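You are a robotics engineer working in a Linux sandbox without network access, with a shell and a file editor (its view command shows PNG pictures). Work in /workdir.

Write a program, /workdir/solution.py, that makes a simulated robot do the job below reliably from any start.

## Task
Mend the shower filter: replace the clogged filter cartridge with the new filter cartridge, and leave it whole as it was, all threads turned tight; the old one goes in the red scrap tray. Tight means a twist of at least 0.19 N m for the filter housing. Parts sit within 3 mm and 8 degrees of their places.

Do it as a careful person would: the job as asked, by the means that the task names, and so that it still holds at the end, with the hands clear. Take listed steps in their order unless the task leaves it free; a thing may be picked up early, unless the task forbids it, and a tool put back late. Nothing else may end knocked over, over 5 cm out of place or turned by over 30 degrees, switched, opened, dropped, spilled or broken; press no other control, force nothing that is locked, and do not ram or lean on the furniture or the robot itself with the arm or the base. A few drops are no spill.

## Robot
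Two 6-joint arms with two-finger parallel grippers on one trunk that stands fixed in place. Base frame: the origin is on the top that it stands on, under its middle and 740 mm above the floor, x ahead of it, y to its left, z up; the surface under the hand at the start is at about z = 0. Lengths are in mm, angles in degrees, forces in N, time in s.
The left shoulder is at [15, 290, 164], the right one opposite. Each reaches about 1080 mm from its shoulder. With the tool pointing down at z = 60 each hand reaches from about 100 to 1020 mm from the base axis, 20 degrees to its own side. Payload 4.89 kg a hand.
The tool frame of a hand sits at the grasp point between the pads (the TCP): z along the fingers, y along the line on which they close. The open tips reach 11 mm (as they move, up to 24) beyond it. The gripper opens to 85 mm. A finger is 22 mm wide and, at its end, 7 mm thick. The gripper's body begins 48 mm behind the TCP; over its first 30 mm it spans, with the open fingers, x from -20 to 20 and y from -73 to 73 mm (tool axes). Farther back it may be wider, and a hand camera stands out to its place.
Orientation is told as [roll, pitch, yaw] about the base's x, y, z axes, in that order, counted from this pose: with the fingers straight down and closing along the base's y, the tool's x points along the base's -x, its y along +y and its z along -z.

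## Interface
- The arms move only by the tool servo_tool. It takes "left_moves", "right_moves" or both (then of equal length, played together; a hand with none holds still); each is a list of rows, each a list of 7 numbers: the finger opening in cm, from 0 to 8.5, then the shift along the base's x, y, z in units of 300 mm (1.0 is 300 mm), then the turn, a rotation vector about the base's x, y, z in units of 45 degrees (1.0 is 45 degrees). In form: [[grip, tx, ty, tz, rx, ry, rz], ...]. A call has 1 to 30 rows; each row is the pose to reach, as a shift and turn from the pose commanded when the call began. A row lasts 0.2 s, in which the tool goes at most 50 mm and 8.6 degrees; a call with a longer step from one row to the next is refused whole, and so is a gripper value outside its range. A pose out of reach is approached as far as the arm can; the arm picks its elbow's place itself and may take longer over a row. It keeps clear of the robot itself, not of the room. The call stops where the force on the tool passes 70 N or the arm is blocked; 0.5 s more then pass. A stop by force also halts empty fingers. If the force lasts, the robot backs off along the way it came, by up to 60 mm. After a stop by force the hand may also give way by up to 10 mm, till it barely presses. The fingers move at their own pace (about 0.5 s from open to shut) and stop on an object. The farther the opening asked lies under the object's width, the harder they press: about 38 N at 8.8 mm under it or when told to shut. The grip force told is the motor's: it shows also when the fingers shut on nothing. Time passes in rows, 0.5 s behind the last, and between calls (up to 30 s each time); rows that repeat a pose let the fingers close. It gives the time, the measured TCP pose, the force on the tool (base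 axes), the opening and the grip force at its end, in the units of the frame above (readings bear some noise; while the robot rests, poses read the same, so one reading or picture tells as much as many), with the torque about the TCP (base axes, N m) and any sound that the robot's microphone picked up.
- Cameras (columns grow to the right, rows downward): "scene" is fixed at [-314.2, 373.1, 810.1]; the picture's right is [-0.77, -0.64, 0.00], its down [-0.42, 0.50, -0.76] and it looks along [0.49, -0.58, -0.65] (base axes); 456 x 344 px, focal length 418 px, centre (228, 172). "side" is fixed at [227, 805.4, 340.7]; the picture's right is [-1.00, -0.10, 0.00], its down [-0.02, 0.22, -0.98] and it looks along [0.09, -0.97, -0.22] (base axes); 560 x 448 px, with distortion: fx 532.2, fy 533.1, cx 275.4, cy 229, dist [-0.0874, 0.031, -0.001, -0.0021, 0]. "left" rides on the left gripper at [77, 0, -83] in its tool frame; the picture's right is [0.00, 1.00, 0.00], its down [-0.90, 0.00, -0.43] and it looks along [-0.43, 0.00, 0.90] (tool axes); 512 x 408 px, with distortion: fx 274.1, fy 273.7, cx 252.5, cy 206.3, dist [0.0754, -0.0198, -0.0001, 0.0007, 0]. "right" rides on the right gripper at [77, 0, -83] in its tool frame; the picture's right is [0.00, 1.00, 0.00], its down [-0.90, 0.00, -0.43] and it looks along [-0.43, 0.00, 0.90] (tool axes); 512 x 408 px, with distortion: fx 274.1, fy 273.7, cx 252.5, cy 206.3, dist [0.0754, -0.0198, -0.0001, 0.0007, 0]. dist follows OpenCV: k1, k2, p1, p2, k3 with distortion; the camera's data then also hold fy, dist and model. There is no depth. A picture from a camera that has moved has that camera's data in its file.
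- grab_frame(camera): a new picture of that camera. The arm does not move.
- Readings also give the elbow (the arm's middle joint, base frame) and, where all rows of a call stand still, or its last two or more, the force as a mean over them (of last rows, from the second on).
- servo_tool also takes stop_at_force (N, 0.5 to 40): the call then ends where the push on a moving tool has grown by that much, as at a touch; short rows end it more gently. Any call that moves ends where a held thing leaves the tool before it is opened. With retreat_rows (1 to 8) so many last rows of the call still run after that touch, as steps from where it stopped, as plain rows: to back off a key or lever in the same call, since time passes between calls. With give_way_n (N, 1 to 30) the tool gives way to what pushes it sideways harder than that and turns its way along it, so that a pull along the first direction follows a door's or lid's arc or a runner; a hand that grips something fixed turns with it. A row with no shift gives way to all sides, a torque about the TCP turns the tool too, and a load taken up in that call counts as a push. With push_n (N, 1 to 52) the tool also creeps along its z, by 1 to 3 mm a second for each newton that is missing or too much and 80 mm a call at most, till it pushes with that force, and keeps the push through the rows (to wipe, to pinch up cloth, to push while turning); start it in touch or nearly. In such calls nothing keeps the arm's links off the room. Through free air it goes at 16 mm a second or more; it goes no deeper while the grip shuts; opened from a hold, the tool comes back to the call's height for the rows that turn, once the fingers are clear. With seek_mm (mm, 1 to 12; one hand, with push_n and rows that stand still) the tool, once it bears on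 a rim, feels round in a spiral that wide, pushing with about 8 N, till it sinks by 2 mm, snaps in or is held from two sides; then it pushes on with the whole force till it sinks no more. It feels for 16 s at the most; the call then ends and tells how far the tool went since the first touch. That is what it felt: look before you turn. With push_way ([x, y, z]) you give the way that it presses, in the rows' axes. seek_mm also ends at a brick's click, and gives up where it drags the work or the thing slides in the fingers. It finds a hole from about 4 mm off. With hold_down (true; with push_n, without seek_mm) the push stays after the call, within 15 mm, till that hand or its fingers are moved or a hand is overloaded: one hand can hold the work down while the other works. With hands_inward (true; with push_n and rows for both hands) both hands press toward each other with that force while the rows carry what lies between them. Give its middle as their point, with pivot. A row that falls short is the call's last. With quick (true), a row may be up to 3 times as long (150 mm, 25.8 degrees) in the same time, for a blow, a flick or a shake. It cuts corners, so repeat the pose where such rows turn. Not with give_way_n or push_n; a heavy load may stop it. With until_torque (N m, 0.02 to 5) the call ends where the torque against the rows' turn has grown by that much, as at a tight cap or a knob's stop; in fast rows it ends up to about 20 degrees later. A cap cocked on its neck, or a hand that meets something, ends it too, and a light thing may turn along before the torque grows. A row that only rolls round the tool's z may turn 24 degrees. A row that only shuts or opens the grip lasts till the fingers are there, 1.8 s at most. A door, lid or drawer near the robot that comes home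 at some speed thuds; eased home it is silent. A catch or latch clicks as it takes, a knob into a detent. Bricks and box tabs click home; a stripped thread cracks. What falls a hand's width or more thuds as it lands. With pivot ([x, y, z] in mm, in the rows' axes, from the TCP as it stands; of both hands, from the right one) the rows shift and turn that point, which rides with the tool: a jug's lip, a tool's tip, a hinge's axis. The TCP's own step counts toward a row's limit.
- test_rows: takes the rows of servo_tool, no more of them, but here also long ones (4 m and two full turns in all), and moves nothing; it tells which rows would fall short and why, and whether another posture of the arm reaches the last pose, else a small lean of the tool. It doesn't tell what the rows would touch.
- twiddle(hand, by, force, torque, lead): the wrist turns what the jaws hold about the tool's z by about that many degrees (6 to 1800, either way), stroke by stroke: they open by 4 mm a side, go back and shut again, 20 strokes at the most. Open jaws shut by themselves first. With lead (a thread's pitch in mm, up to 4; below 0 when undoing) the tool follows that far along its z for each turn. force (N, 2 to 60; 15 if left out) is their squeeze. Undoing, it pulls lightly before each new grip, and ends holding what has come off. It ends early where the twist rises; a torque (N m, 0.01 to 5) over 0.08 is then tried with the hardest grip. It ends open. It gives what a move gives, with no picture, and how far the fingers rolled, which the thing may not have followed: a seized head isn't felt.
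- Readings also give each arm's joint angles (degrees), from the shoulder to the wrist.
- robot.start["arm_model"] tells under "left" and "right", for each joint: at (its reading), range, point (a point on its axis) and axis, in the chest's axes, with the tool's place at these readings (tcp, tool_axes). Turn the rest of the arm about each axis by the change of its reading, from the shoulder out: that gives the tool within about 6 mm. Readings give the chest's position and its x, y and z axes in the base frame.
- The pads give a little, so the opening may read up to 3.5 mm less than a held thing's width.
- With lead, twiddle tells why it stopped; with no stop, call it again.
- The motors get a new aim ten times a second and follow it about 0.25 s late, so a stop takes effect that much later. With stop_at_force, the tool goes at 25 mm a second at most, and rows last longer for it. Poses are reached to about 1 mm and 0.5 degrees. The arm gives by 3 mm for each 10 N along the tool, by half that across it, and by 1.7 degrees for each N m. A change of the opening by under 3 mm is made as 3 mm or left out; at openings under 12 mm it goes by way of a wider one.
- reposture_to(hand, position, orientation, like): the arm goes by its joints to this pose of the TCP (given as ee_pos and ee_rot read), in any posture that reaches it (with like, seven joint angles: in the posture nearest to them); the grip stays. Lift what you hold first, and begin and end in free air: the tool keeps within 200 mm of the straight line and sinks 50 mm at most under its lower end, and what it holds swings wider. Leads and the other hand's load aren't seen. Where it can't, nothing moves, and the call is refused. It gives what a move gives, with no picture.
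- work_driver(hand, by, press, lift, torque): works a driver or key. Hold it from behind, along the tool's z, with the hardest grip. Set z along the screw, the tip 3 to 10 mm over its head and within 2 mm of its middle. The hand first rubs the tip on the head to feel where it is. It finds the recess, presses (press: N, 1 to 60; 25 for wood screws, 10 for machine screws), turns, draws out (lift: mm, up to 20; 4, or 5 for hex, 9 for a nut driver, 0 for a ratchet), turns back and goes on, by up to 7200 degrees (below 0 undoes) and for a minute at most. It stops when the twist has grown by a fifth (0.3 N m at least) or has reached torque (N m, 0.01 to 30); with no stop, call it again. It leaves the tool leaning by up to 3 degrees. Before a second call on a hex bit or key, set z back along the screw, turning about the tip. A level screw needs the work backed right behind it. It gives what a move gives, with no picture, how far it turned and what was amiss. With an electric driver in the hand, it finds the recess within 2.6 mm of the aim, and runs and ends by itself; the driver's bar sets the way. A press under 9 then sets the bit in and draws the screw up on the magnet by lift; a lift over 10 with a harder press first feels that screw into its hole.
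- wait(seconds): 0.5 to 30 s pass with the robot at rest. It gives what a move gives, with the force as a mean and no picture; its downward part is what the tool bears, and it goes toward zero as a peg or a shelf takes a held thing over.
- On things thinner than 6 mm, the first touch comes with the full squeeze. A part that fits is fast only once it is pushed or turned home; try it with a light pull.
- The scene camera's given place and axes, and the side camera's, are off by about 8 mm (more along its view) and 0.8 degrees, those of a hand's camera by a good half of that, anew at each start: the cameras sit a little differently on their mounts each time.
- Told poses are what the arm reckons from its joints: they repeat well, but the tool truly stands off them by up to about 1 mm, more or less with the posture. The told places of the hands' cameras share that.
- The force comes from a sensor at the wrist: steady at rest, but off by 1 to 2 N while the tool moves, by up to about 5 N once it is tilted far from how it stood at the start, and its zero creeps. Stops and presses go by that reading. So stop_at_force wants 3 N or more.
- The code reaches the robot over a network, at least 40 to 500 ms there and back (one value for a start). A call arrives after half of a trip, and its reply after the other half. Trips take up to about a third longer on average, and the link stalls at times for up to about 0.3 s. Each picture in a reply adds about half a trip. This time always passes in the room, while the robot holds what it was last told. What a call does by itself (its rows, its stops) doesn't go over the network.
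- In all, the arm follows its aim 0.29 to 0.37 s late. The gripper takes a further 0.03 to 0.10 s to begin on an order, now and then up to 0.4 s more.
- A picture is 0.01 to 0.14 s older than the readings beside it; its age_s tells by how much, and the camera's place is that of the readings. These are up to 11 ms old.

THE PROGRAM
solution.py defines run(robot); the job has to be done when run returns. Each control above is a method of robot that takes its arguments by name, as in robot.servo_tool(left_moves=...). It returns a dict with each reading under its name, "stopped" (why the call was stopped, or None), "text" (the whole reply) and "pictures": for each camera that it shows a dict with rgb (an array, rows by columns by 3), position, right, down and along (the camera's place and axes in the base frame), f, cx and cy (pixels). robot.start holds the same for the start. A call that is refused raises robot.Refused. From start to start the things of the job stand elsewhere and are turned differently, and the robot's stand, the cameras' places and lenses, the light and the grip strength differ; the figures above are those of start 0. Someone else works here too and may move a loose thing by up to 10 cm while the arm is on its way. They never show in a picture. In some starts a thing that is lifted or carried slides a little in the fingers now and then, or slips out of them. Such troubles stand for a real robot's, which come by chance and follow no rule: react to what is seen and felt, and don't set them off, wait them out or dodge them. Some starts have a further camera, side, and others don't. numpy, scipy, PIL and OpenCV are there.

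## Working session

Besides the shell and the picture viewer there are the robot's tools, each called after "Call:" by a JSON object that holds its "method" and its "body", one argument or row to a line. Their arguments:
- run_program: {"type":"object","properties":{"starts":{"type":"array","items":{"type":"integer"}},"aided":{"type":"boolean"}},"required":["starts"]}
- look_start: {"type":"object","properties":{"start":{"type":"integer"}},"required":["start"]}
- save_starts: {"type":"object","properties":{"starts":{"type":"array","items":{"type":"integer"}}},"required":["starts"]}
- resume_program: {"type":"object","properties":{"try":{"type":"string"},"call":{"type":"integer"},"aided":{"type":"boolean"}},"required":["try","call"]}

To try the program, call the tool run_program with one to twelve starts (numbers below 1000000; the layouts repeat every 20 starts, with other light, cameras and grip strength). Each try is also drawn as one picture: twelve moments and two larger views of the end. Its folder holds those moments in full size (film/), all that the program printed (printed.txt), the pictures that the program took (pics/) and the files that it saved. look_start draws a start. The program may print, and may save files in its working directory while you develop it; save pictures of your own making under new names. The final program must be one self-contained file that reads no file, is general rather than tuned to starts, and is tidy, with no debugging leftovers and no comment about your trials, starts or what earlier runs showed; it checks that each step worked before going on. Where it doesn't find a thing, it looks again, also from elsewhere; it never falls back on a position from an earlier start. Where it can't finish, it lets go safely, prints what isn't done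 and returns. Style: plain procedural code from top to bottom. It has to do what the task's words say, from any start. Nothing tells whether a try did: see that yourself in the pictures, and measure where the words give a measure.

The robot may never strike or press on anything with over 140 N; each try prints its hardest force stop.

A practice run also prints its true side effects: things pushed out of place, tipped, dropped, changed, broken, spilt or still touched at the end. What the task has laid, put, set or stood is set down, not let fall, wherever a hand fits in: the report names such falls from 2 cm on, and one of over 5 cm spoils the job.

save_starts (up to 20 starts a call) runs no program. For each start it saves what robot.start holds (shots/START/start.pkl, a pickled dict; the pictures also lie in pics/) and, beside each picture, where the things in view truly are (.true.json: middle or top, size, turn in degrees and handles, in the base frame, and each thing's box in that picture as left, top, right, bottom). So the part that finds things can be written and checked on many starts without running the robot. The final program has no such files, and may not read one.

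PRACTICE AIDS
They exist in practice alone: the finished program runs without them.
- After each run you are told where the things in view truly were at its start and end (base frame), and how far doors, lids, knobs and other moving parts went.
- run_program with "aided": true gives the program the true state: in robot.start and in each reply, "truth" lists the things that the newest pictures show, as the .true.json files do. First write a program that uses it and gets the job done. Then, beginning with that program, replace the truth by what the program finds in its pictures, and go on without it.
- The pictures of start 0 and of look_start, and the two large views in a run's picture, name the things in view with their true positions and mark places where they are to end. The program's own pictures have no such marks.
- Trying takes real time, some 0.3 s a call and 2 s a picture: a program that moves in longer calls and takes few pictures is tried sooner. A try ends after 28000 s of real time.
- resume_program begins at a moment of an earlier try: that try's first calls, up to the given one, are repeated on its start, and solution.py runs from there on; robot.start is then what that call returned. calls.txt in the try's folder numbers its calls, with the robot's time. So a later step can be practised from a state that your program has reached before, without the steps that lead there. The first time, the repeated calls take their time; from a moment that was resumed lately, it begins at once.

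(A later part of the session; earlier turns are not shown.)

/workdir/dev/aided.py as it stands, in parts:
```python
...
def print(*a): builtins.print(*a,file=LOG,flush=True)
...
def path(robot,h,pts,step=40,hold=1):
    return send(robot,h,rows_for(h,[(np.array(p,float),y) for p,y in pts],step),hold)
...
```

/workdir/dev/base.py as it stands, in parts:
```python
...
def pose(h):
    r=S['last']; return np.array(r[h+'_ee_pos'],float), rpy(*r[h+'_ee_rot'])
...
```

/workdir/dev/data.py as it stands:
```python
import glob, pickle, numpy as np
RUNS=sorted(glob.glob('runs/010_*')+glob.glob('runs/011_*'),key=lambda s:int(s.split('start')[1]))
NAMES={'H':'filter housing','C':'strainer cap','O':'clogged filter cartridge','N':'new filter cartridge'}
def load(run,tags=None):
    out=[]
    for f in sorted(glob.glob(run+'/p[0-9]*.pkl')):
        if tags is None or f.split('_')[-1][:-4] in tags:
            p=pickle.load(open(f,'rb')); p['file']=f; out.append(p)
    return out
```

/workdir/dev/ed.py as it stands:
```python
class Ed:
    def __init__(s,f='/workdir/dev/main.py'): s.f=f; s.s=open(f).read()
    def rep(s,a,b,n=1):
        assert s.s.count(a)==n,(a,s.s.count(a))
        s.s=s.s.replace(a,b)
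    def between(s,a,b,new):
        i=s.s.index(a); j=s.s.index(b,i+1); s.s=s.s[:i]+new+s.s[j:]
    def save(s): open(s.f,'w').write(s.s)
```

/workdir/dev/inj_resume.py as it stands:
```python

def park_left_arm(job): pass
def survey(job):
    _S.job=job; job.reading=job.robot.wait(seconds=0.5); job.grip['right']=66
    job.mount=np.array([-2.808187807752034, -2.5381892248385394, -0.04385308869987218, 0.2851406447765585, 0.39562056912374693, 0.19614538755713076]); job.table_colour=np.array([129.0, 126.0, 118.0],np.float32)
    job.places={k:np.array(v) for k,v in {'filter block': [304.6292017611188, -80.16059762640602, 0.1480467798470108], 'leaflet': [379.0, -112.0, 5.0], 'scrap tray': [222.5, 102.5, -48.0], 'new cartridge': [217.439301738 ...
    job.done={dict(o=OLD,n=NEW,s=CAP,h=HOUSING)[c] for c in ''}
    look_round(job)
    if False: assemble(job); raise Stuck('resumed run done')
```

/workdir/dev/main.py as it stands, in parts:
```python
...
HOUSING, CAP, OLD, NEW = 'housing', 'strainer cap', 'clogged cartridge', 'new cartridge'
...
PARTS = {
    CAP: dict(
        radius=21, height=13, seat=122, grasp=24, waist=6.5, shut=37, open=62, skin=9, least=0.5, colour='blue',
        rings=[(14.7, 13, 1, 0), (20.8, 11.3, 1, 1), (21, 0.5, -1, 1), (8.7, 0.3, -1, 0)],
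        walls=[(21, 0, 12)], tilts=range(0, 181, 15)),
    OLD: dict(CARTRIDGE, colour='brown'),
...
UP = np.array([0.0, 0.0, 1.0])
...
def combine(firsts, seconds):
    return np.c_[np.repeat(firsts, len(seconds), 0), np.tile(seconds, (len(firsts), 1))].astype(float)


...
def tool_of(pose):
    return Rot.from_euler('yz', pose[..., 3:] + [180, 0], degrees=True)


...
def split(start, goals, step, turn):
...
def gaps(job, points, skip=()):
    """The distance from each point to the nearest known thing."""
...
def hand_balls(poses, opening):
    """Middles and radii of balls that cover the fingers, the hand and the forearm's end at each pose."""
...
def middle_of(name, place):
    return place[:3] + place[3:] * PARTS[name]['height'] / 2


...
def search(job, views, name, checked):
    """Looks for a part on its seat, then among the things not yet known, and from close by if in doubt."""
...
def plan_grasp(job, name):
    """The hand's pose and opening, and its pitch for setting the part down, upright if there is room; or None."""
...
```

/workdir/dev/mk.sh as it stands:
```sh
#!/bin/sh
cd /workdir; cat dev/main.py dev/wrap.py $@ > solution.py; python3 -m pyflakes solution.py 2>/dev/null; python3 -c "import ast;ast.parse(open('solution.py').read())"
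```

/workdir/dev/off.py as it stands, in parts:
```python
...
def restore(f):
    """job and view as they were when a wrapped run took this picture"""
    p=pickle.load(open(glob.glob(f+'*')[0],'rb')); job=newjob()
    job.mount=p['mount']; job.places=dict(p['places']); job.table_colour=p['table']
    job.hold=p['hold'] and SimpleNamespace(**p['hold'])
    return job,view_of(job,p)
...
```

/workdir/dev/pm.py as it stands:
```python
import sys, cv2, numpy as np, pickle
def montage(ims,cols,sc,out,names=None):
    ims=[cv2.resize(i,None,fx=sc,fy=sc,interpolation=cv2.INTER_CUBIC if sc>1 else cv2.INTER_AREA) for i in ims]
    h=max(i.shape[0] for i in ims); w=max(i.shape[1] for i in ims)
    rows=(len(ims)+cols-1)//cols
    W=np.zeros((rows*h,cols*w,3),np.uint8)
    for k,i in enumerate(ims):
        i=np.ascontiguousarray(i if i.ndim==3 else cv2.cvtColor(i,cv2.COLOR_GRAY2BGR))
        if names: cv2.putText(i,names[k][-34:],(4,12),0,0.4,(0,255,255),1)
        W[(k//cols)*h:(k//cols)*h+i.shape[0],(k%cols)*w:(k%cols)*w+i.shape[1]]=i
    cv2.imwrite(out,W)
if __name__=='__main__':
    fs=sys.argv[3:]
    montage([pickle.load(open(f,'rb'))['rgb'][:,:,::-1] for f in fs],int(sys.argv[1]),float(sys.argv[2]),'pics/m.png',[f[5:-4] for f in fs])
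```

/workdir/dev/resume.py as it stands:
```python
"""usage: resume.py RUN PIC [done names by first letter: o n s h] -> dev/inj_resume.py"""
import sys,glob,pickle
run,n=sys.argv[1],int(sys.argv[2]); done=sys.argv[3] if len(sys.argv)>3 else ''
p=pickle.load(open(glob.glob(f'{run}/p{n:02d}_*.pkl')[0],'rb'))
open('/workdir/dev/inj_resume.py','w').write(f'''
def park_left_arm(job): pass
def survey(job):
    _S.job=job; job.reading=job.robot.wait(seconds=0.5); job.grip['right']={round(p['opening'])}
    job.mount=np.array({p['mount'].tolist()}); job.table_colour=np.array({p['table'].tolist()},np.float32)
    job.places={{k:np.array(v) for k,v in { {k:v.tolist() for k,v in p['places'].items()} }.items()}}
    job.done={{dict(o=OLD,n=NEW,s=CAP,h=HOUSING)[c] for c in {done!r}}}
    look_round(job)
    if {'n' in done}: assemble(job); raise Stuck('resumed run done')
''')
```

```bash
cd /workdir && grep -n "roll_clear\|make_room\|plan_grasp\|INJECT\|find_flat .v scrap" runs/032_start82/log.txt | cut -c1-200 | head -40; echo; grep -n "roll_clear\|make_room\|plan_grasp\|INJECT\|= lower\|close_on" runs/032_start86/log.txt | cut -c1-220 | head -80
```

```text
17:  75.6 c42      = find_flat 3v scrap tray -> [305.  312.5 -92. ]  
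56: 166.0 c88      = find_flat 2v scrap tray [305.  312.5 -92. ] 115 arr(9,) -> [307.5 312.5 -92. ]  
64: 166.0 c89      = plan_grasp  strainer cap -> ([355.6  70.1 146.    0.   -0. ], 62, 0.00)  
89: 216.1 c126     = find_flat 2v scrap tray [307.5 312.5 -92. ] 115 arr(9,) -> [305.  312.5 -90. ]  
98: 216.1 c127     = plan_grasp  clogged cartridge -> ([355.6  70.1 126.    0.   -0. ], 66, 0.00)  
107: 237.0 c142     INJECT slip ('clogged cartridge', True) 0.19 [345.2 117.3 190.1   0.1  -0. ]
115: 253.6 c156     = find_flat 2v scrap tray [305.  312.5 -90. ] 115 arr(9,) -> None  
120: 263.1 c161     = find_flat 3v scrap tray [305.  312.5 -90. ] 115 arr(9,) -> [302.5 340.  -94. ]  
132: 297.1 c182     = plan_grasp  clogged cartridge -> ([281.8 205.1  32.6  -0.3 -59. ], 66, 0.00)  
143: 330.5 c199     = find_flat 1v scrap tray [302.5 340.  -94. ] 115 arr(9,) -> [300.  337.5 -94. ]  
158: 359.0 c219     = find_flat 2v scrap tray [300.  337.5 -94. ] 115 arr(9,) -> [302.5 340.  -95. ]  
169: 359.0 c220       = plan_grasp  new cartridge -> ([319.4 -59.4  76.    0.    0. ], 66, 0.00)  
178: 379.5 c235       INJECT slip ('new cartridge', False) 0.12 [324.8 -51.2 190.4   0.    0. ]
187: 395.3 c249       = find_flat 2v scrap tray [302.5 340.  -95. ] 115 arr(9,) -> [302.5 340.  -95. ]  
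198: 405.2 c255       = plan_grasp  new cartridge -> ([322.  -40.8  76.    0.  165. ], 66, 0.00)  
223: 464.7 c293       = find_flat 2v scrap tray [302.5 340.  -95. ] 115 arr(9,) -> [302.5 340.  -95. ]  
233: 464.7 c294       = plan_grasp  strainer cap -> ([455.5 -60.2  24.    0.    0. ], 62, 0.00)  
258: 515.4 c332       = find_flat 2v scrap tray [302.5 340.  -95. ] 115 arr(9,) -> [302.5 340.  -95. ]  
267: 515.4 c333       = plan_grasp  housing -> ([229.9  74.7  76.    0.    0. ], 76, 0.00)  
276: 541.6 c353       = find_flat 2v scrap tray [302.5 340.  -95. ] 115 arr(9,) -> [302.5 340.  -95. ]  
285: 551.4 c359       = plan_grasp  housing -> ([190.7   6.3  76.    0.  165. ], 76, 0.00)  
310: 616.6 c397       = find_flat 2v scrap tray [302.5 340.  -95. ] 115 arr(9,) -> [302.5 340.  -93. ]  
339: 704.3 c439   = find_flat 2v scrap tray [302.5 340.  -93. ] 115 arr(9,) -> [302.5 340.  -95. ]  

26:  89.1 c45        = close_on  housing -> True at [ 304.5  -80.2  138.7    0.2 -114.2] op 55.8 gf 44.7 F [1.6, -1.6, 2.6] M 0.14 
29: 100.2 c50        = close_on  housing -> True at [ 304.3  -80.4  141.5    0.  -114.4] op 54.7 gf 43.3 F [1.3, 0.3, 1.4] M -0.01 
32: 111.9 c55        = close_on  housing -> True at [ 304.4  -80.2  144.5    0.1 -114.4] op 55.1 gf 45.2 F [0.5, -1.0, 1.9] M -0.01 
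35: 123.0 c60        = close_on  housing -> True at [ 304.5  -80.3  147.1    0.  -114.4] op 55.8 gf 45.5 F [-0.3, 0.7, 1.6] M 0.0 
43: 143.8 c71      = lower  [170.  -75.   76.    0.  215.5] -> 1.40 at [169.5 -75.2  77.4   0.  215.4] op 55.8 gf 44.7 F [0.3, 1.0, 1.3] M 0.01 
64: 166.4 c88      = plan_grasp  strainer cap -> ([304.1 -80.1 146.    0.    0. ], 62, 0.00)  
69: 183.9 c100     = close_on  strainer cap 0.00 -> True at [304.2 -79.3 146.4  -0.2  -0.1] op 42.2 gf 25.5 F [-0.8, -0.3, 0.7] M 0.01 
73: 187.2 c103     INJECT slip ('strainer cap', True) 0.8 [ 305.2 -207.2  179.7    0.2   -0.1]
94: 213.1 c123     = plan_grasp  clogged cartridge -> ([304.1 -80.1 126.    0.  165. ], 66, 0.00)  
99: 234.7 c135     = close_on  clogged cartridge 0.00 -> True at [303.9 -78.6 126.3   0.1 164.7] op 41.1 gf 37.4 F [-0.6, -1.3, 1.9] M 0.01 
107: 250.2 c144     = lower  [354.6 187.6  80.3   0.  164.7] -> 0.36 at [354.2 187.8  80.7  -0.2 164.8] op 41.1 gf 36.8 F [-1.0, 0.1, 1.7] M 0.01 
130: 271.1 c161       = plan_grasp  new cartridge -> ([266.8  31.7  76.    0.    0. ], 66, 0.00)  
135: 288.4 c173       = close_on  new cartridge 0.00 -> True at [267.5  32.4  76.8  -0.1   0.1] op 41.5 gf 36.2 F [-0.9, 0.3, 2.6] M 0.02 
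142: 301.5 c182       = lower  [303.9 -80.1 126.8   0.    0.1] -> -0.04 at [304.2 -80.4 126.8  -0.1   0.1] op 41.5 gf 36.4 F [0.4, 0.3, 1.1] M 0.03 
164: 322.2 c200       = plan_grasp  strainer cap -> ([ 264.3 -168.2   24.     0.    75. ], 62, 0.00)  
169: 340.1 c212       = close_on  strainer cap 0.00 -> True at [ 264.2 -167.7   24.7   -0.1   75.2] op 39.4 gf 13.9 F [0.2, 0.3, 1.5] M 0.03 
173: 343.7 c215       INJECT slip ('strainer cap', False) 0.39 [ 257.  -127.   149.4   -0.3   75.2]
198: 401.8 c254       = plan_grasp  strainer cap -> None  
199: 401.8 c254       > make_room  strainer cap
200: 401.8 c254         > roll_clear  strainer cap
201: 401.8 c254         < roll_clear  -> False  
202: 401.8 c255         = plan_grasp  housing -> ([ 168.9  -75.3   76.     0.  -105. ], 76, 0.00)  
204: 401.8 c256           = plan_grasp  housing -> ([ 168.9  -75.3   76.     0.  -105. ], 76, 0.00)  
209: 427.4 c268           = close_on  housing 0.00 -> True at [ 169.4  -75.7   76.8    0.1 -104.6] op 55.1 gf 44.8 F [-0.3, -0.7, 2.0] M 0.01 
217: 442.6 c277             = lower  [ 169.9  -45.4   76.9    0.  -104.6] -> -0.35 at [ 169.6  -45.5   76.5    0.2 -104.6] op 55.1 gf 44.7 F [-1.7, -0.4, 1.4] M 0.04 
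226: 448.2 c283       < make_room  -> None  cpu 2.5
238: 462.3 c293       = plan_grasp  strainer cap -> None  
239: 462.3 c293       > make_room  strainer cap
240: 462.3 c293         > roll_clear  strainer cap
241: 462.3 c293         < roll_clear  -> False  
242: 462.3 c294         = plan_grasp  housing -> ([170.  -45.3  76.    0.   30. ], 76, 0.00)  
244: 462.3 c295           = plan_grasp  housing -> ([170.  -45.3  76.    0.   30. ], 76, 0.00)  
249: 480.1 c307           = close_on  housing 0.00 -> True at [170.6 -44.4  76.    0.2  29.8] op 55.1 gf 44.7 F [-0.2, -0.3, 0.4] M 0.03 
257: 495.0 c316             = lower  [170.6 -44.7  76.1   0.   29.8] -> -0.10 at [170.  -45.1  76.    0.   29.8] op 55.1 gf 44.7 F [-0.1, -0.2, 1.0] M 0.01 
266: 500.7 c322       < make_room  -> None  cpu 2.4
278: 513.1 c332       = plan_grasp  strainer cap -> None  
279: 513.1 c332       > make_room  strainer cap
280: 513.1 c332         > roll_clear  strainer cap
281: 513.1 c332         < roll_clear  -> False  
282: 513.1 c333         = plan_grasp  housing -> ([170.4 -45.6  76.    0.   30. ], 76, 0.00)  
284: 513.1 c334           = plan_grasp  housing -> ([170.4 -45.6  76.    0.   30. ], 76, 0.00)  
289: 531.0 c346           = close_on  housing 0.00 -> True at [170.4 -46.5  76.6   0.2  29.6] op 54.7 gf 44.3 F [-1.0, -0.8, 1.7] M 0.01 
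297: 546.1 c355             = lower  [169.8 -45.1  76.7   0.   29.6] -> -0.10 at [169.5 -45.2  76.6   0.2  29.6] op 54.7 gf 44.8 F [-0.9, -0.2, 0.6] M 0.02 
306: 551.7 c361       < make_room  -> None  cpu 2.4
318: 564.3 c371       = plan_grasp  strainer cap -> None  
319: 564.3 c371       > make_room  strainer cap
320: 564.3 c371         > roll_clear  strainer cap
321: 564.3 c371         < roll_clear  -> False  
322: 564.3 c372         = plan_grasp  housing -> ([169.6 -44.8  76.    0.   30. ], 76, 0.00)  
324: 564.3 c373           = plan_grasp  housing -> ([169.6 -44.8  76.    0.   30. ], 76, 0.00)  
329: 582.0 c385           = close_on  housing 0.00 -> True at [169.5 -45.1  75.6   0.3  29.6] op 54.7 gf 45.0 F [0.0, -0.1, 0.5] M 0.03 
337: 597.0 c394             = lower  [169.9 -45.   75.8   0.   29.6] -> 0.05 at [169.4 -45.   75.8   0.2  29.6] op 54.7 gf 44.6 F [-0.1, 0.3, 1.4] M 0.02 
346: 602.8 c400       < make_room  -> None  cpu 2.4
358: 615.2 c410       = plan_grasp  strainer cap -> None  
359: 615.2 c410       > make_room  strainer cap
360: 615.2 c410         > roll_clear  strainer cap
361: 615.2 c410         < roll_clear  -> False  
362: 615.2 c411         = plan_grasp  housing -> ([169.4 -45.   76.    0.   30. ], 76, 0.00)  
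364: 615.2 c412           = plan_grasp  housing -> ([169.4 -45.   76.    0.   30. ], 76, 0.00)  
369: 632.9 c424           = close_on  housing 0.00 -> True at [169.1 -45.   75.9  -0.1  30. ] op 54.7 gf 44.6 F [-0.8, 0.4, 0.2] M 0.0 
377: 648.1 c433             = lower  [170.1 -45.   76.    0.   30. ] -> 0.05 at [170.1 -45.1  76.   -0.1  30. ] op 55.1 gf 44.8 F [0.2, -0.4, 0.7] M 0.02 
386: 653.8 c439       < make_room  -> None  cpu 2.3
398: 666.2 c449       = plan_grasp  strainer cap -> None  
399: 666.2 c449       > make_room  strainer cap
400: 666.2 c449         > roll_clear  strainer cap
401: 666.2 c449         < roll_clear  -> False  
402: 666.2 c450         = plan_grasp  housing -> ([170.3 -44.7  76.    0.   30. ], 76, 0.00)  
404: 666.2 c451           = plan_grasp  housing -> ([170.3 -44.7  76.    0.   30. ], 76, 0.00)  
409: 683.8 c463           = close_on  housing 0.00 -> True at [169.5 -44.6  76.3  -0.1  30.4] op 55.1 gf 44.9 F [-0.3, 0.1, 1.9] M 0.01 
417: 698.9 c472             = lower  [169.9 -45.1  76.4   0.   30.4] -> -0.05 at [170.  -45.2  76.3  -0.1  30.4] op 55.1 gf 44.3 F [-0.4, 0.2, 1.2] M 0.01 
426: 704.6 c478       < make_room  -> None  cpu 2.1
438: 716.9 c488       = plan_grasp  strainer cap -> None  
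439: 716.9 c488       > make_room  strainer cap
440: 716.9 c488         > roll_clear  strainer cap
441: 716.9 c488         < roll_clear  -> False  
442: 716.9 c489         = plan_grasp  housing -> ([170.5 -44.6  76.    0.   30. ], 76, 0.00)  
444: 716.9 c490           = plan_grasp  housing -> ([170.5 -44.6  76.    0.   30. ], 76, 0.00)  
449: 734.4 c502           = close_on  housing 0.00 -> True at [170.7 -45.5  76.   -0.1  30.1] op 55.1 gf 45.1 F [-1.0, -0.6, 1.5] M 0.02 
457: 749.5 c511             = lower  [170.  -45.   76.1   0.   30.1] -> 0.05 at [169.7 -45.   76.1   0.1  30.1] op 55.1 gf 44.8 F [-0.2, 0.2, 1.2] M 0.04 
466: 755.1 c517       < make_room  -> None  cpu 2.2
```

```bash
cd /workdir && sed -n 176,200p runs/032_start86/log.txt | cut -c1-260; python3 - <<'E'
import sys; sys.path.insert(0,'dev')
from off import *
import re
L=open('runs/032_start86/log.txt').read().split('\n')[176:198]
pics=[int(re.search(r'pic (\d+)',l)[1]) for l in L if ' pic ' in l]; print(pics)
ims=[]
for n in pics[-4:]:
    job,v=restore(f'runs/032_start86/p{n:02d}_'); ims.append(v['rgb'][:,:,::-1])
cv2.imwrite('dev/o.png',np.vstack([np.hstack(ims[:2]),np.hstack(ims[2:])]))
E
```

```text
 347.3 c218     > set_down_anywhere 
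 348.5 c219       = open_up  -> None at [ 256.9 -127.   180.1   -0.3   75.2] op 61.5 gf 0.1 F [-0.2, -1.1, -0.5] M -0.01 
 348.5 c219     < set_down_anywhere  -> None  
 348.5 c219     > look_round 
 354.9 c224       pic 36 [ 230.3 -169.9  419.8] [-0.4, 0.0, -0.1]
 360.7 c229       pic 37 [229.9 110.1 420.6] [0.1, -0.2, 0.2]
 360.7 c229       = find_flat 2v scrap tray [355.  187.5 -83. ] 115 arr(9,) -> [355.  187.5 -83. ]  
 360.7 c229       = best_match 1v clogged cartridge arr(757, 6) arr(2, 6) 1.50 -> ([353.18 186.99   4.     0.     0.     1.  ], 0.78) err [-1.8 -0.   0. ] tilt 0/0 
 360.7 c229       = best_match 1v new cartridge arr(757, 6) arr(2, 6) 1.50 -> ([302.14 -80.69  50.03   0.     0.     1.  ], 0.76) err [-2.9 -0.7  0. ] tilt 0/0 
 360.7 c229       = best_match 1v housing arr(757, 6) arr(2, 6) 1.50 -> ([169.07 -75.33   0.     0.     0.     1.  ], 0.75) err [-0.9 -0.3  0. ] tilt 0/0 
 370.6 c234       pic 38 [399.7 -30.1 420.7] [-0.1, 0.3, 170.0]
 370.6 c234       = best_match 3v strainer cap arr(156, 6) arr(6, 6) 1.50 -> ([302.51 -81.11 117.79   0.01  -0.02   1.  ], 0.01) err [ 52.5  28.8 103.3] tilt 1/115 
 370.6 c234       = best_match 3v strainer cap arr(30, 6) arr(6, 6) 0.50 -> ([ 252.99 -110.67   16.13   -0.94   -0.      0.35], 0.58) err [-3.1 -0.7 -2.6] tilt 69/115 
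 370.6 c234       = loose_match 3v strainer cap arr(2343, 6) -> ([ 252.99 -110.67   16.13   -0.94   -0.      0.35], 0.58) err [-3.1 -0.7 -2.6] tilt 69/115 cpu 3.0
 381.2 c239       pic 39 [ 202.1 -104.2  199.8] [0.1, 0.0, 172.1]
 387.9 c244       pic 40 [252.9 -65.9 200. ] [0.0, 0.0, 82.5]
 394.8 c249       pic 41 [ 291.2 -116.5  200.4] [-0.1, -0.2, -7.6]
 401.8 c254       pic 42 [ 240.7 -155.1  201. ] [-0.2, 0.2, -97.7]
 401.8 c254       = best_match 4v strainer cap arr(30, 6) arr(6, 6) 0.50 -> ([ 243.62 -110.24   24.88    0.91   -0.02   -0.42], 0.91) err [-0.5 -0.4  1.2] tilt 115/115 cpu 1.1
 401.8 c254       = loose_match 4v strainer cap arr(35649, 6) -> ([ 243.62 -110.24   24.88    0.91   -0.02   -0.42], 0.91) err [-0.5 -0.4  1.2] tilt 115/115 cpu 8.1
 401.8 c254     < look_round  -> None filter  [304.1 -80.1   0.1] ; leaflet [ 452.5 -206.5   18. ] ; scrap t [355.  187.5 -83. ] ; housing [168.9 -75.3   0. ] err [-1.1 -0.3  0. ] tilt 0/0; clogged [353.6 187.5   4. ] err [-1.4  0.5  0. ] tilt 0/0; new car [30
 401.8 c254     > take  strainer cap
 401.8 c254       = plan_grasp  strainer cap -> None  
 401.8 c254       > make_room  strainer cap
 401.8 c254         > roll_clear  strainer cap
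[36, 37, 38, 39, 40, 41, 42]
```

View /workdir/dev/o.png

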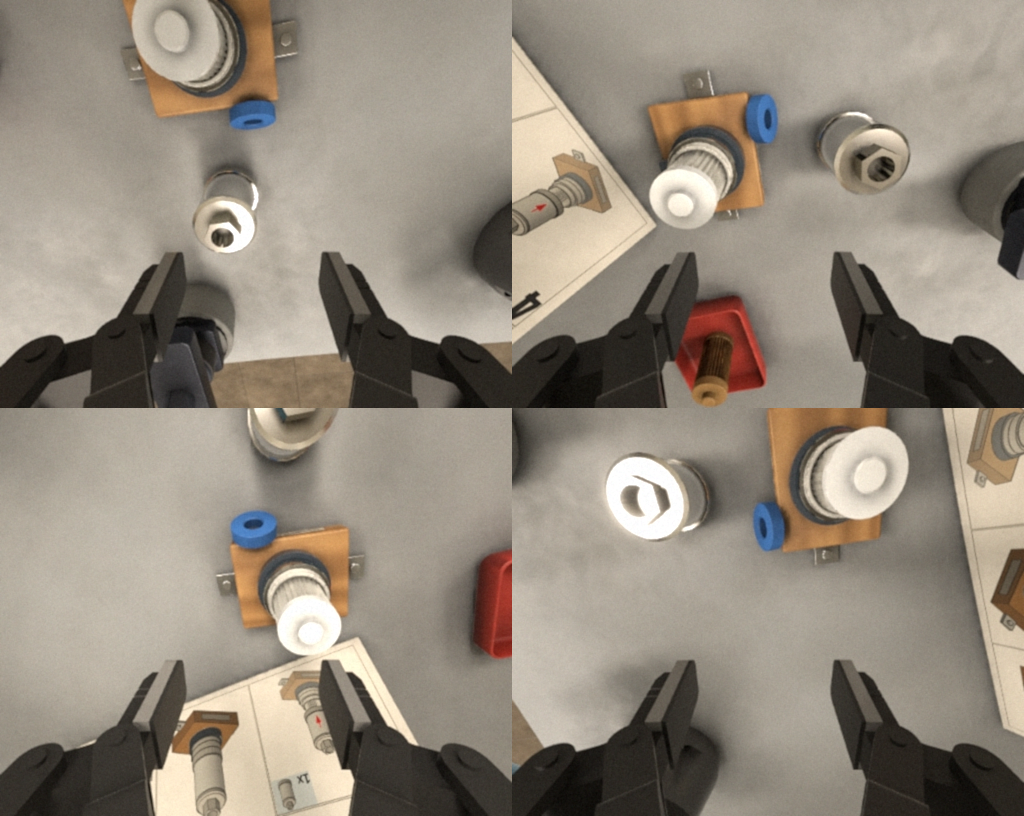

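```bash
cd /workdir && python3 - <<'E'
import sys; sys.path.insert(0,'dev')
from ed import Ed
e=Ed()
e.rep('''        for last_lean, slant in combine(np.c_[[0, 90, -90]], np.c_[[0, 30, -35, 45, 60, 75]]):
''','''        for last_lean, slant, shift in product((0, 90, -90), (0, 30, -35, 45, 60, 75), (0, 7, -7)):
''')
e.rep('''                pose[:3] = foot + part['waist'] * axis - 12 * tool_of(pose).apply(UP)
''','''                pose[:3] = foot + (part['waist'] + shift) * axis - 12 * tool_of(pose).apply(UP)
''')
e.rep('''                options.append(np.r_[pose, slant, abs(slant) + 2 * abs(turn if name == OLD else last_lean)])
''','''                cost = abs(slant) + 2 * abs(turn if name == OLD else last_lean) + 30 * abs(shift)
                options.append(np.r_[pose, slant, cost])
''')
e.rep('''from types import SimpleNamespace
''','''from itertools import product
from types import SimpleNamespace
''')
e.save()
E
python3 - <<'E'
import sys; sys.path.insert(0,'/workdir/dev')
from off import *
job,v=restore('/workdir/runs/032_start86/p42_')
job.places[M.CAP]=np.array([ 243.62,-110.24,24.88,0.91,-0.02,-0.42])
job.robot=SimpleNamespace(test_rows=lambda **k:{'text':'every row'})
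och=M.choose
def ch(job,poses,costs,openings,skip):
    room=np.inf
    for middles,radii in (M.hand_balls(poses,o) for o in openings):
        g=(M.gaps(job,middles,skip)-radii); room=np.minimum(room,g.min(1)); room=np.minimum(room,(middles[...,2]-radii)[:,6:].min(1)+10)
    for p,c,r,k in zip(poses,costs,room,g.argmin(1)): print(p,c.round(),r.round(1),k)
    return och(job,poses,costs,openings,skip)
M.choose=ch
print(M.plan_grasp(job,M.CAP))
E
```

```text
[ 254.6 -110.5   33.    24.8   -1.3] 180.0 -33.9 10
[ 260.9 -110.6   30.1   24.8   -1.3] 390.0 -34.9 10
[ 248.2 -110.3   36.    24.8   -1.3] 390.0 -31.6 10
[ 259.3 -110.6   29.1   54.8   -1.3] 210.0 -48.5 14
[ 265.7 -110.7   26.1   54.8   -1.3] 420.0 -55.2 14
[ 253.  -110.4   32.    54.8   -1.3] 420.0 -41.8 14
[ 247.4 -110.3   34.   -10.2   -1.3] 215.0 -14.3 11
[ 253.8 -110.5   31.   -10.2   -1.3] 425.0 -18.4 11
[ 241.  -110.2   36.9  -10.2   -1.3] 425.0 -9.7 11
[ 254.6 -110.5   33.   -24.8  178.7] 180.0 -33.9 10
[ 260.9 -110.6   30.1  -24.8  178.7] 390.0 -34.9 10
[ 248.2 -110.3   36.   -24.8  178.7] 390.0 -31.6 10
[ 248.4 -110.3   34.1    5.2  178.7] 210.0 -14.5 11
[ 254.8 -110.5   31.2    5.2  178.7] 420.0 -11.2 11
[ 242.1 -110.2   37.     5.2  178.7] 420.0 -16.5 11
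[ 245.4 -110.3   33.4   20.2  178.7] 225.0 -8.9 11
[ 251.8 -110.4   30.5   20.2  178.7] 435.0 -12.1 11
[ 239.  -110.1   36.3   20.2  178.7] 435.0 -8.5 10
[ 242.6 -110.2   32.    35.2  178.7] 240.0 -28.4 10
[ 249.  -110.4   29.    35.2  178.7] 450.0 -28.0 10
[ 236.2 -110.1   34.9   35.2  178.7] 450.0 -27.2 10
[ 240.3 -110.2   29.8   50.2  178.7] 255.0 -40.7 10
[ 246.7 -110.3   26.9   50.2  178.7] 465.0 -40.3 10
[ 233.9 -110.    32.8   50.2  178.7] 465.0 -39.9 10
[ 254.6 -110.5   33.    24.8   -1.3] 180.0 -33.9 10
[ 260.9 -110.6   30.1   24.8   -1.3] 390.0 -34.9 10
[ 248.2 -110.3   36.    24.8   -1.3] 390.0 -31.6 10
[ 259.3 -110.6   29.1   54.8   -1.3] 210.0 -48.5 14
[ 265.7 -110.7   26.1   54.8   -1.3] 420.0 -55.2 14
[ 253.  -110.4   32.    54.8   -1.3] 420.0 -41.8 14
[ 247.4 -110.3   34.   -10.2   -1.3] 215.0 -14.3 11
[ 253.8 -110.5   31.   -10.2   -1.3] 425.0 -18.4 11
[ 241.  -110.2   36.9  -10.2   -1.3] 425.0 -9.7 11
[ 254.6 -110.5   33.   -24.8  178.7] 180.0 -33.9 10
[ 260.9 -110.6   30.1  -24.8  178.7] 390.0 -34.9 10
[ 248.2 -110.3   36.   -24.8  178.7] 390.0 -31.6 10
[ 248.4 -110.3   34.1    5.2  178.7] 210.0 -14.5 11
[ 254.8 -110.5   31.2    5.2  178.7] 420.0 -11.0 11
[ 242.1 -110.2   37.     5.2  178.7] 420.0 -16.5 11
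[ 245.4 -110.3   33.4   20.2  178.7] 225.0 -8.9 11
[ 251.8 -110.4   30.5   20.2  178.7] 435.0 -12.1 11
[ 239.  -110.1   36.3   20.2  178.7] 435.0 -8.5 10
[ 242.6 -110.2   32.    35.2  178.7] 240.0 -28.4 10
[ 249.  -110.4   29.    35.2  178.7] 450.0 -28.0 10
[ 236.2 -110.1   34.9   35.2  178.7] 450.0 -27.2 10
[ 240.3 -110.2   29.8   50.2  178.7] 255.0 -40.7 10
[ 246.7 -110.3   26.9   50.2  178.7] 465.0 -40.3 10
[ 233.9 -110.    32.8   50.2  178.7] 465.0 -39.9 10
None
```

```bash
cd /workdir && python3 - <<'E'
import sys; sys.path.insert(0,'/workdir/dev')
from off import *
job,v=restore('/workdir/runs/032_start86/p42_')
job.places[M.CAP]=np.array([ 243.62,-110.24,24.88,0.91,-0.02,-0.42]); del job.places[M.HOUSING]
job.robot=SimpleNamespace(test_rows=lambda **k:{'text':'every row'})
och=M.choose
def ch(job,poses,costs,openings,skip):
    room=np.inf
    for middles,radii in (M.hand_balls(poses,o) for o in openings):
        g=(M.gaps(job,middles,skip)-radii); room=np.minimum(room,g.min(1)); room=np.minimum(room,(middles[...,2]-radii)[:,6:].min(1)+10)
    for p,c,r,k in zip(poses,costs,room,g.argmin(1)):
        if r>-12: print(p,c.round(),r.round(1),k)
    return och(job,poses,costs,openings,skip)
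M.choose=ch
print(M.plan_grasp(job,M.CAP))
E
```

```text
[ 247.4 -110.3   34.   -10.2   -1.3] 215.0 -4.8 2
[ 253.8 -110.5   31.   -10.2   -1.3] 425.0 -11.2 2
[ 241.  -110.2   36.9  -10.2   -1.3] 425.0 1.8 2
[ 254.8 -110.5   31.2    5.2  178.7] 420.0 -11.2 11
[ 245.4 -110.3   33.4   20.2  178.7] 225.0 -8.9 11
[ 239.  -110.1   36.3   20.2  178.7] 435.0 -5.1 11
[ 242.6 -110.2   32.    35.2  178.7] 240.0 -3.7 1
[ 249.  -110.4   29.    35.2  178.7] 450.0 -8.6 0
[ 236.2 -110.1   34.9   35.2  178.7] 450.0 3.3 1
[ 240.3 -110.2   29.8   50.2  178.7] 255.0 -2.3 14
[ 246.7 -110.3   26.9   50.2  178.7] 465.0 -7.3 0
[ 233.9 -110.    32.8   50.2  178.7] 465.0 -0.2 14
(array([ 241. , -110.2,   36.9,  -10.2,   -1.3]), 62, np.float64(-35.0))
```

```bash
cd /workdir && python3 - <<'E'
import sys; sys.path.insert(0,'dev')
from ed import Ed
e=Ed()
e.rep('''    """Roomy spots on the table near the filter, the best first."""
''','''    """Roomy spots on the table near the filter and well away from parts that lie tipped, the best first."""
''')
e.rep('''    best = []
    while len(best) < 6:
''','''    for name in [name for name in PARTS if name in job.places and job.places[name][5] < 0.9]:
        room += 0.5 * np.minimum(np.linalg.norm(spots - middle_of(name, job.places[name]), axis=1), 190)
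    best = []
    while len(best) < 6:
''')
e.save()
E
python3 dev/resume.py runs/032_start86 36 on && sh dev/mk.sh dev/inj_resume.py
```

```text
(no output)
```

Call:
{"method": "resume_program", "body": {
  "try": "032_start86",
  "call": 219,
  "aided": true
}}

```text
start 86: the program ran to its end; ended at 755 s after 266 calls; force stops 0; side effects: none; picture: runs/033_start86/film.png
truly, at the start (base frame, mm): new filter cartridge middle [268.0, 32.0, 40.0], turned -94.0 degrees; strainer cap middle [305.0, -80.0, 128.0], turned -90.0 degrees; filter housing middle [305.0, -80.0, 110.0], turned -90.0 degrees; clogged filter cartridge middle [305.0, -80.0, 90.0], turned -90.0 degrees; scrap top [356.0, 186.0, 4.0], turned -84.0 degrees; leaflet middle [544.0, -178.0, 133.0], turned -72.0 degrees; red scrap tray middle [356.0, 186.0, 15.0], turned -84.0 degrees
truly, at the end (base frame, mm): new filter cartridge middle [305.0, -80.0, 90.0], turned -94.0 degrees; strainer cap middle [305.0, -80.0, 128.0], turned -79.0 degrees; filter housing middle [305.0, -80.0, 110.0], turned 66.0 degrees; clogged filter cartridge middle [355.0, 187.0, 44.0], turned -90.0 degrees; scrap top [356.0, 186.0, 4.0], turned -84.0 degrees; leaflet middle [544.0, -178.0, 133.0], turned -72.0 degrees
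Stopped: resumed run done. Not done: unscrew the housing; take off the strainer cap; put the clogged cartridge in the tray; fit the new cartridge, the cap and the housing.
```

```bash
cd /workdir && python3 dev/sum.py 'runs/033*' | cut -c1-2500; grep -n "plan_grasp\|plan_put\|close_on\|= lower\|STOP\|< inspect" runs/033_start86/log.txt | cut -c1-200 | head -50
```

```text
runs/033_start86 754.3 s: search strainer 0.78 err [-2.3 -0.7 -1.7] tilt 65/115 | search strainer 0.91 err [-0.4 -0.3 0.4] tilt 115/115 | T:str | T:hou |  448.2 c65 < take -> False cpu 2.3 | T:str | slant -35.00 | T:str | slant -35.00 | lie [ 3.7 17.7 34.9] err [ 0.3 0.2 -0.4] 0/1 | T:str | T:hou | tq -0.2

22: 403.6 c36        = plan_grasp  strainer cap -> None  
26: 403.6 c37          = plan_grasp  housing -> ([ 168.9  -75.3   76.     0.  -105. ], 76, 0.00)  
28: 403.6 c38            = plan_grasp  housing -> ([ 168.9  -75.3   76.     0.  -105. ], 76, 0.00)  
33: 426.7 c50            = close_on  housing 0.00 -> True at [ 169.1  -75.4   76.4   -0.3 -105.2] op 55.1 gf 44.2 F [-0.5, -0.2, 2.5] M 0.02 
37: 426.7 c51              = plan_put  table -> ([215.  75.   0.], -105.20)  
40: 442.6 c59              STOP servo_tool {'stop_at_force': 4} stopped in row 6 (right hand): the force on the tool changed by as much as was asked; the commanded pose now l [214.8, 75.1, 76.3] [-1.1
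41: 442.6 c59              = lower  [ 214.9   74.8   76.6    0.  -105.2] -> -0.25 at [ 214.8   75.1   76.3    0.  -105.2] op 55.1 gf 44.9 F [-1.1, 0.6, 0.7] M 0.05 
47: 448.2 c65              < inspect  -> True  
62: 462.3 c76        = plan_grasp  strainer cap -> ([ 241.2 -110.1   36.2  -10.    -1.7], 62, -35.00)  
67: 480.0 c88        = close_on  strainer cap -35.00 -> True at [ 239.5 -111.2   35.8   -9.9   -1.7] op 39.1 gf 9.1 F [0.0, -0.3, 0.6] M 0.02 
70: 480.0 c90        = plan_put  table -> ([170. -75.   0.], 118.30)  
73: 497.0 c98        STOP servo_tool {'stop_at_force': 4} stopped in row 7 (right hand): the force on the tool changed by as much as was asked; the commanded pose now l [176.7, -86.5, 29.7] [1.5, 0.8,
74: 497.0 c98        = lower  [176.5 -87.1  30.5 -35.  118.3] -> -0.76 at [176.7 -86.5  29.7 -35.  118.7] op 39.1 gf 8.7 F [1.5, 0.8, -1.5] M 0.19 
80: 502.7 c104       < inspect  -> True  
94: 516.9 c115       = plan_grasp  strainer cap -> ([164.  -63.1  26.4  56.2 116.1], 62, -35.00)  
99: 536.2 c127       = close_on  strainer cap -35.00 -> True at [164.5 -64.5  26.6  56.3 115.8] op 39.1 gf 9.1 F [-0.3, 0.8, 6.3] M -0.01 
102: 536.2 c128       = plan_put  table -> ([170. -75.   0.], 25.80)  
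105: 554.0 c136       STOP servo_tool {'stop_at_force': 4} stopped in row 7 (right hand): the force on the tool changed by as much as was asked; the commanded pose now l [164.1, -78.5, 24.6] [0.0, -1.
106: 554.0 c136       = lower  [163.6 -78.1  26.3 -35.   25.8] -> -1.67 at [164.1 -78.5  24.6 -35.1  25.8] op 39.1 gf 8.6 F [0.0, -1.1, 0.1] M 0.11 
112: 559.6 c142       < inspect  -> True  
126: 571.7 c153       = plan_grasp  strainer cap -> ([169.5 -75.4  24.    0.   30. ], 62, 0.00)  
131: 589.2 c165       = close_on  strainer cap 0.00 -> True at [169.3 -75.5  24.2  -0.1  30.4] op 39.4 gf 12.0 F [0.1, 0.7, 0.9] M 0.02 
134: 589.2 c166       = plan_put  filter -> ([304.1 -80.1 122. ], 0.00)  
137: 601.3 c174       STOP servo_tool {'stop_at_force': 4} stopped in row 6 (right hand): the force on the tool changed by as much as was asked; the commanded pose now l [304.6, -80.1, 146.1] [-0.2, -
138: 601.3 c174       = lower  [304.3 -80.1 146.2   0.    0. ] -> -0.14 at [304.6 -80.1 146.1  -0.1  -0.2] op 40.8 gf 17.8 F [-0.2, -0.7, 1.3] M 0.03 
144: 609.9 c181       < inspect  -> True  
159: 621.7 c192       = plan_grasp  housing -> ([214.3  75.4  76.    0.    0. ], 76, 0.00)  
164: 638.6 c204       = close_on  housing 0.00 -> True at [214.7  75.6  76.4   0.    0.2] op 55.1 gf 43.9 F [-0.6, -0.6, 1.1] M 0.0 
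167: 638.6 c205       = plan_put  filter -> ([304.1 -80.1  71. ], 0.20)  
170: 653.8 c213       STOP servo_tool {'stop_at_force': 4} stopped in row 7 (right hand): the force on the tool changed by as much as was asked; the commanded pose now l [304.3, -80.1, 147.7] [-0.4, 0
171: 653.8 c213       = lower  [304.2 -80.1 147.4   0.    0.2] -> 0.30 at [304.3 -80.1 147.7   0.1   0.2] op 55.1 gf 44.7 F [-0.4, 0.3, 1.1] M 0.04 
177: 662.3 c220       < inspect  -> True  
190: 688.6 c236     = close_on  housing -> True at [303.5 -80.1 146.7  -0.1 185.8] op 54.7 gf 43.3 F [0.3, -0.5, 1.1] M 0.03 
192: 701.4 c241     = close_on  housing -> True at [303.6 -80.1 143.3   0.2 186. ] op 55.8 gf 45.3 F [-0.7, 0.2, 0.4] M 0.01 
194: 714.1 c246     = close_on  housing -> True at [304.1 -80.  140.    0.  185.8] op 55.1 gf 44.5 F [-0.1, -0.2, 2.5] M 0.01 
196: 726.4 c251     = close_on  housing -> True at [304.1 -79.9 136.5  -0.1 185.9] op 54.7 gf 43.5 F [-0.8, 2.4, 2.1] M 0.01 
197: 738.2 c253     STOP servo_tool {'push_n': 4, 'until_torque': 0.15} stopped in row 21 (right hand): the torque grew by the amount asked; the commanded pose is now the measured on [304.9, -79.9, 13
208: 750.4 c264     < inspect  -> True  
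```

```bash
cd /workdir && awk 'length>120{print FILENAME": "FNR": "length}' dev/main.py; python3 - <<'E'
import ast,re,collections
src=open('/workdir/dev/main.py').read(); t=ast.parse(src)
names=collections.Counter(n.id for n in ast.walk(t) if isinstance(n,ast.Name) and isinstance(n.ctx,ast.Load))
top=[n.name for n in t.body if isinstance(n,(ast.FunctionDef,ast.ClassDef))]+[x.id for n in t.body if isinstance(n,ast.Assign) for tg in n.targets for x in ast.walk(tg) if isinstance(x,ast.Name)]
print('unused top',[n for n in top if not names[n]])
for f in [n for n in t.body if isinstance(n,ast.FunctionDef)]:
    st={n.id for n in ast.walk(f) if isinstance(n,ast.Name) and isinstance(n.ctx,ast.Store)}|{a.arg for a in f.args.args}
    ld={n.id for n in ast.walk(f) if isinstance(n,ast.Name) and isinstance(n.ctx,ast.Load)}
    u=st-ld-{'_'}
    if u: print(f.name,u)
print(re.findall(r'truth|open\(|pickle|start \d|trial',src))
E
cp dev/main.py dev/main_v6.py; cp dev/main.py solution.py; wc -l solution.py
```

```text
unused top ['run']
[]
1100 solution.py
```

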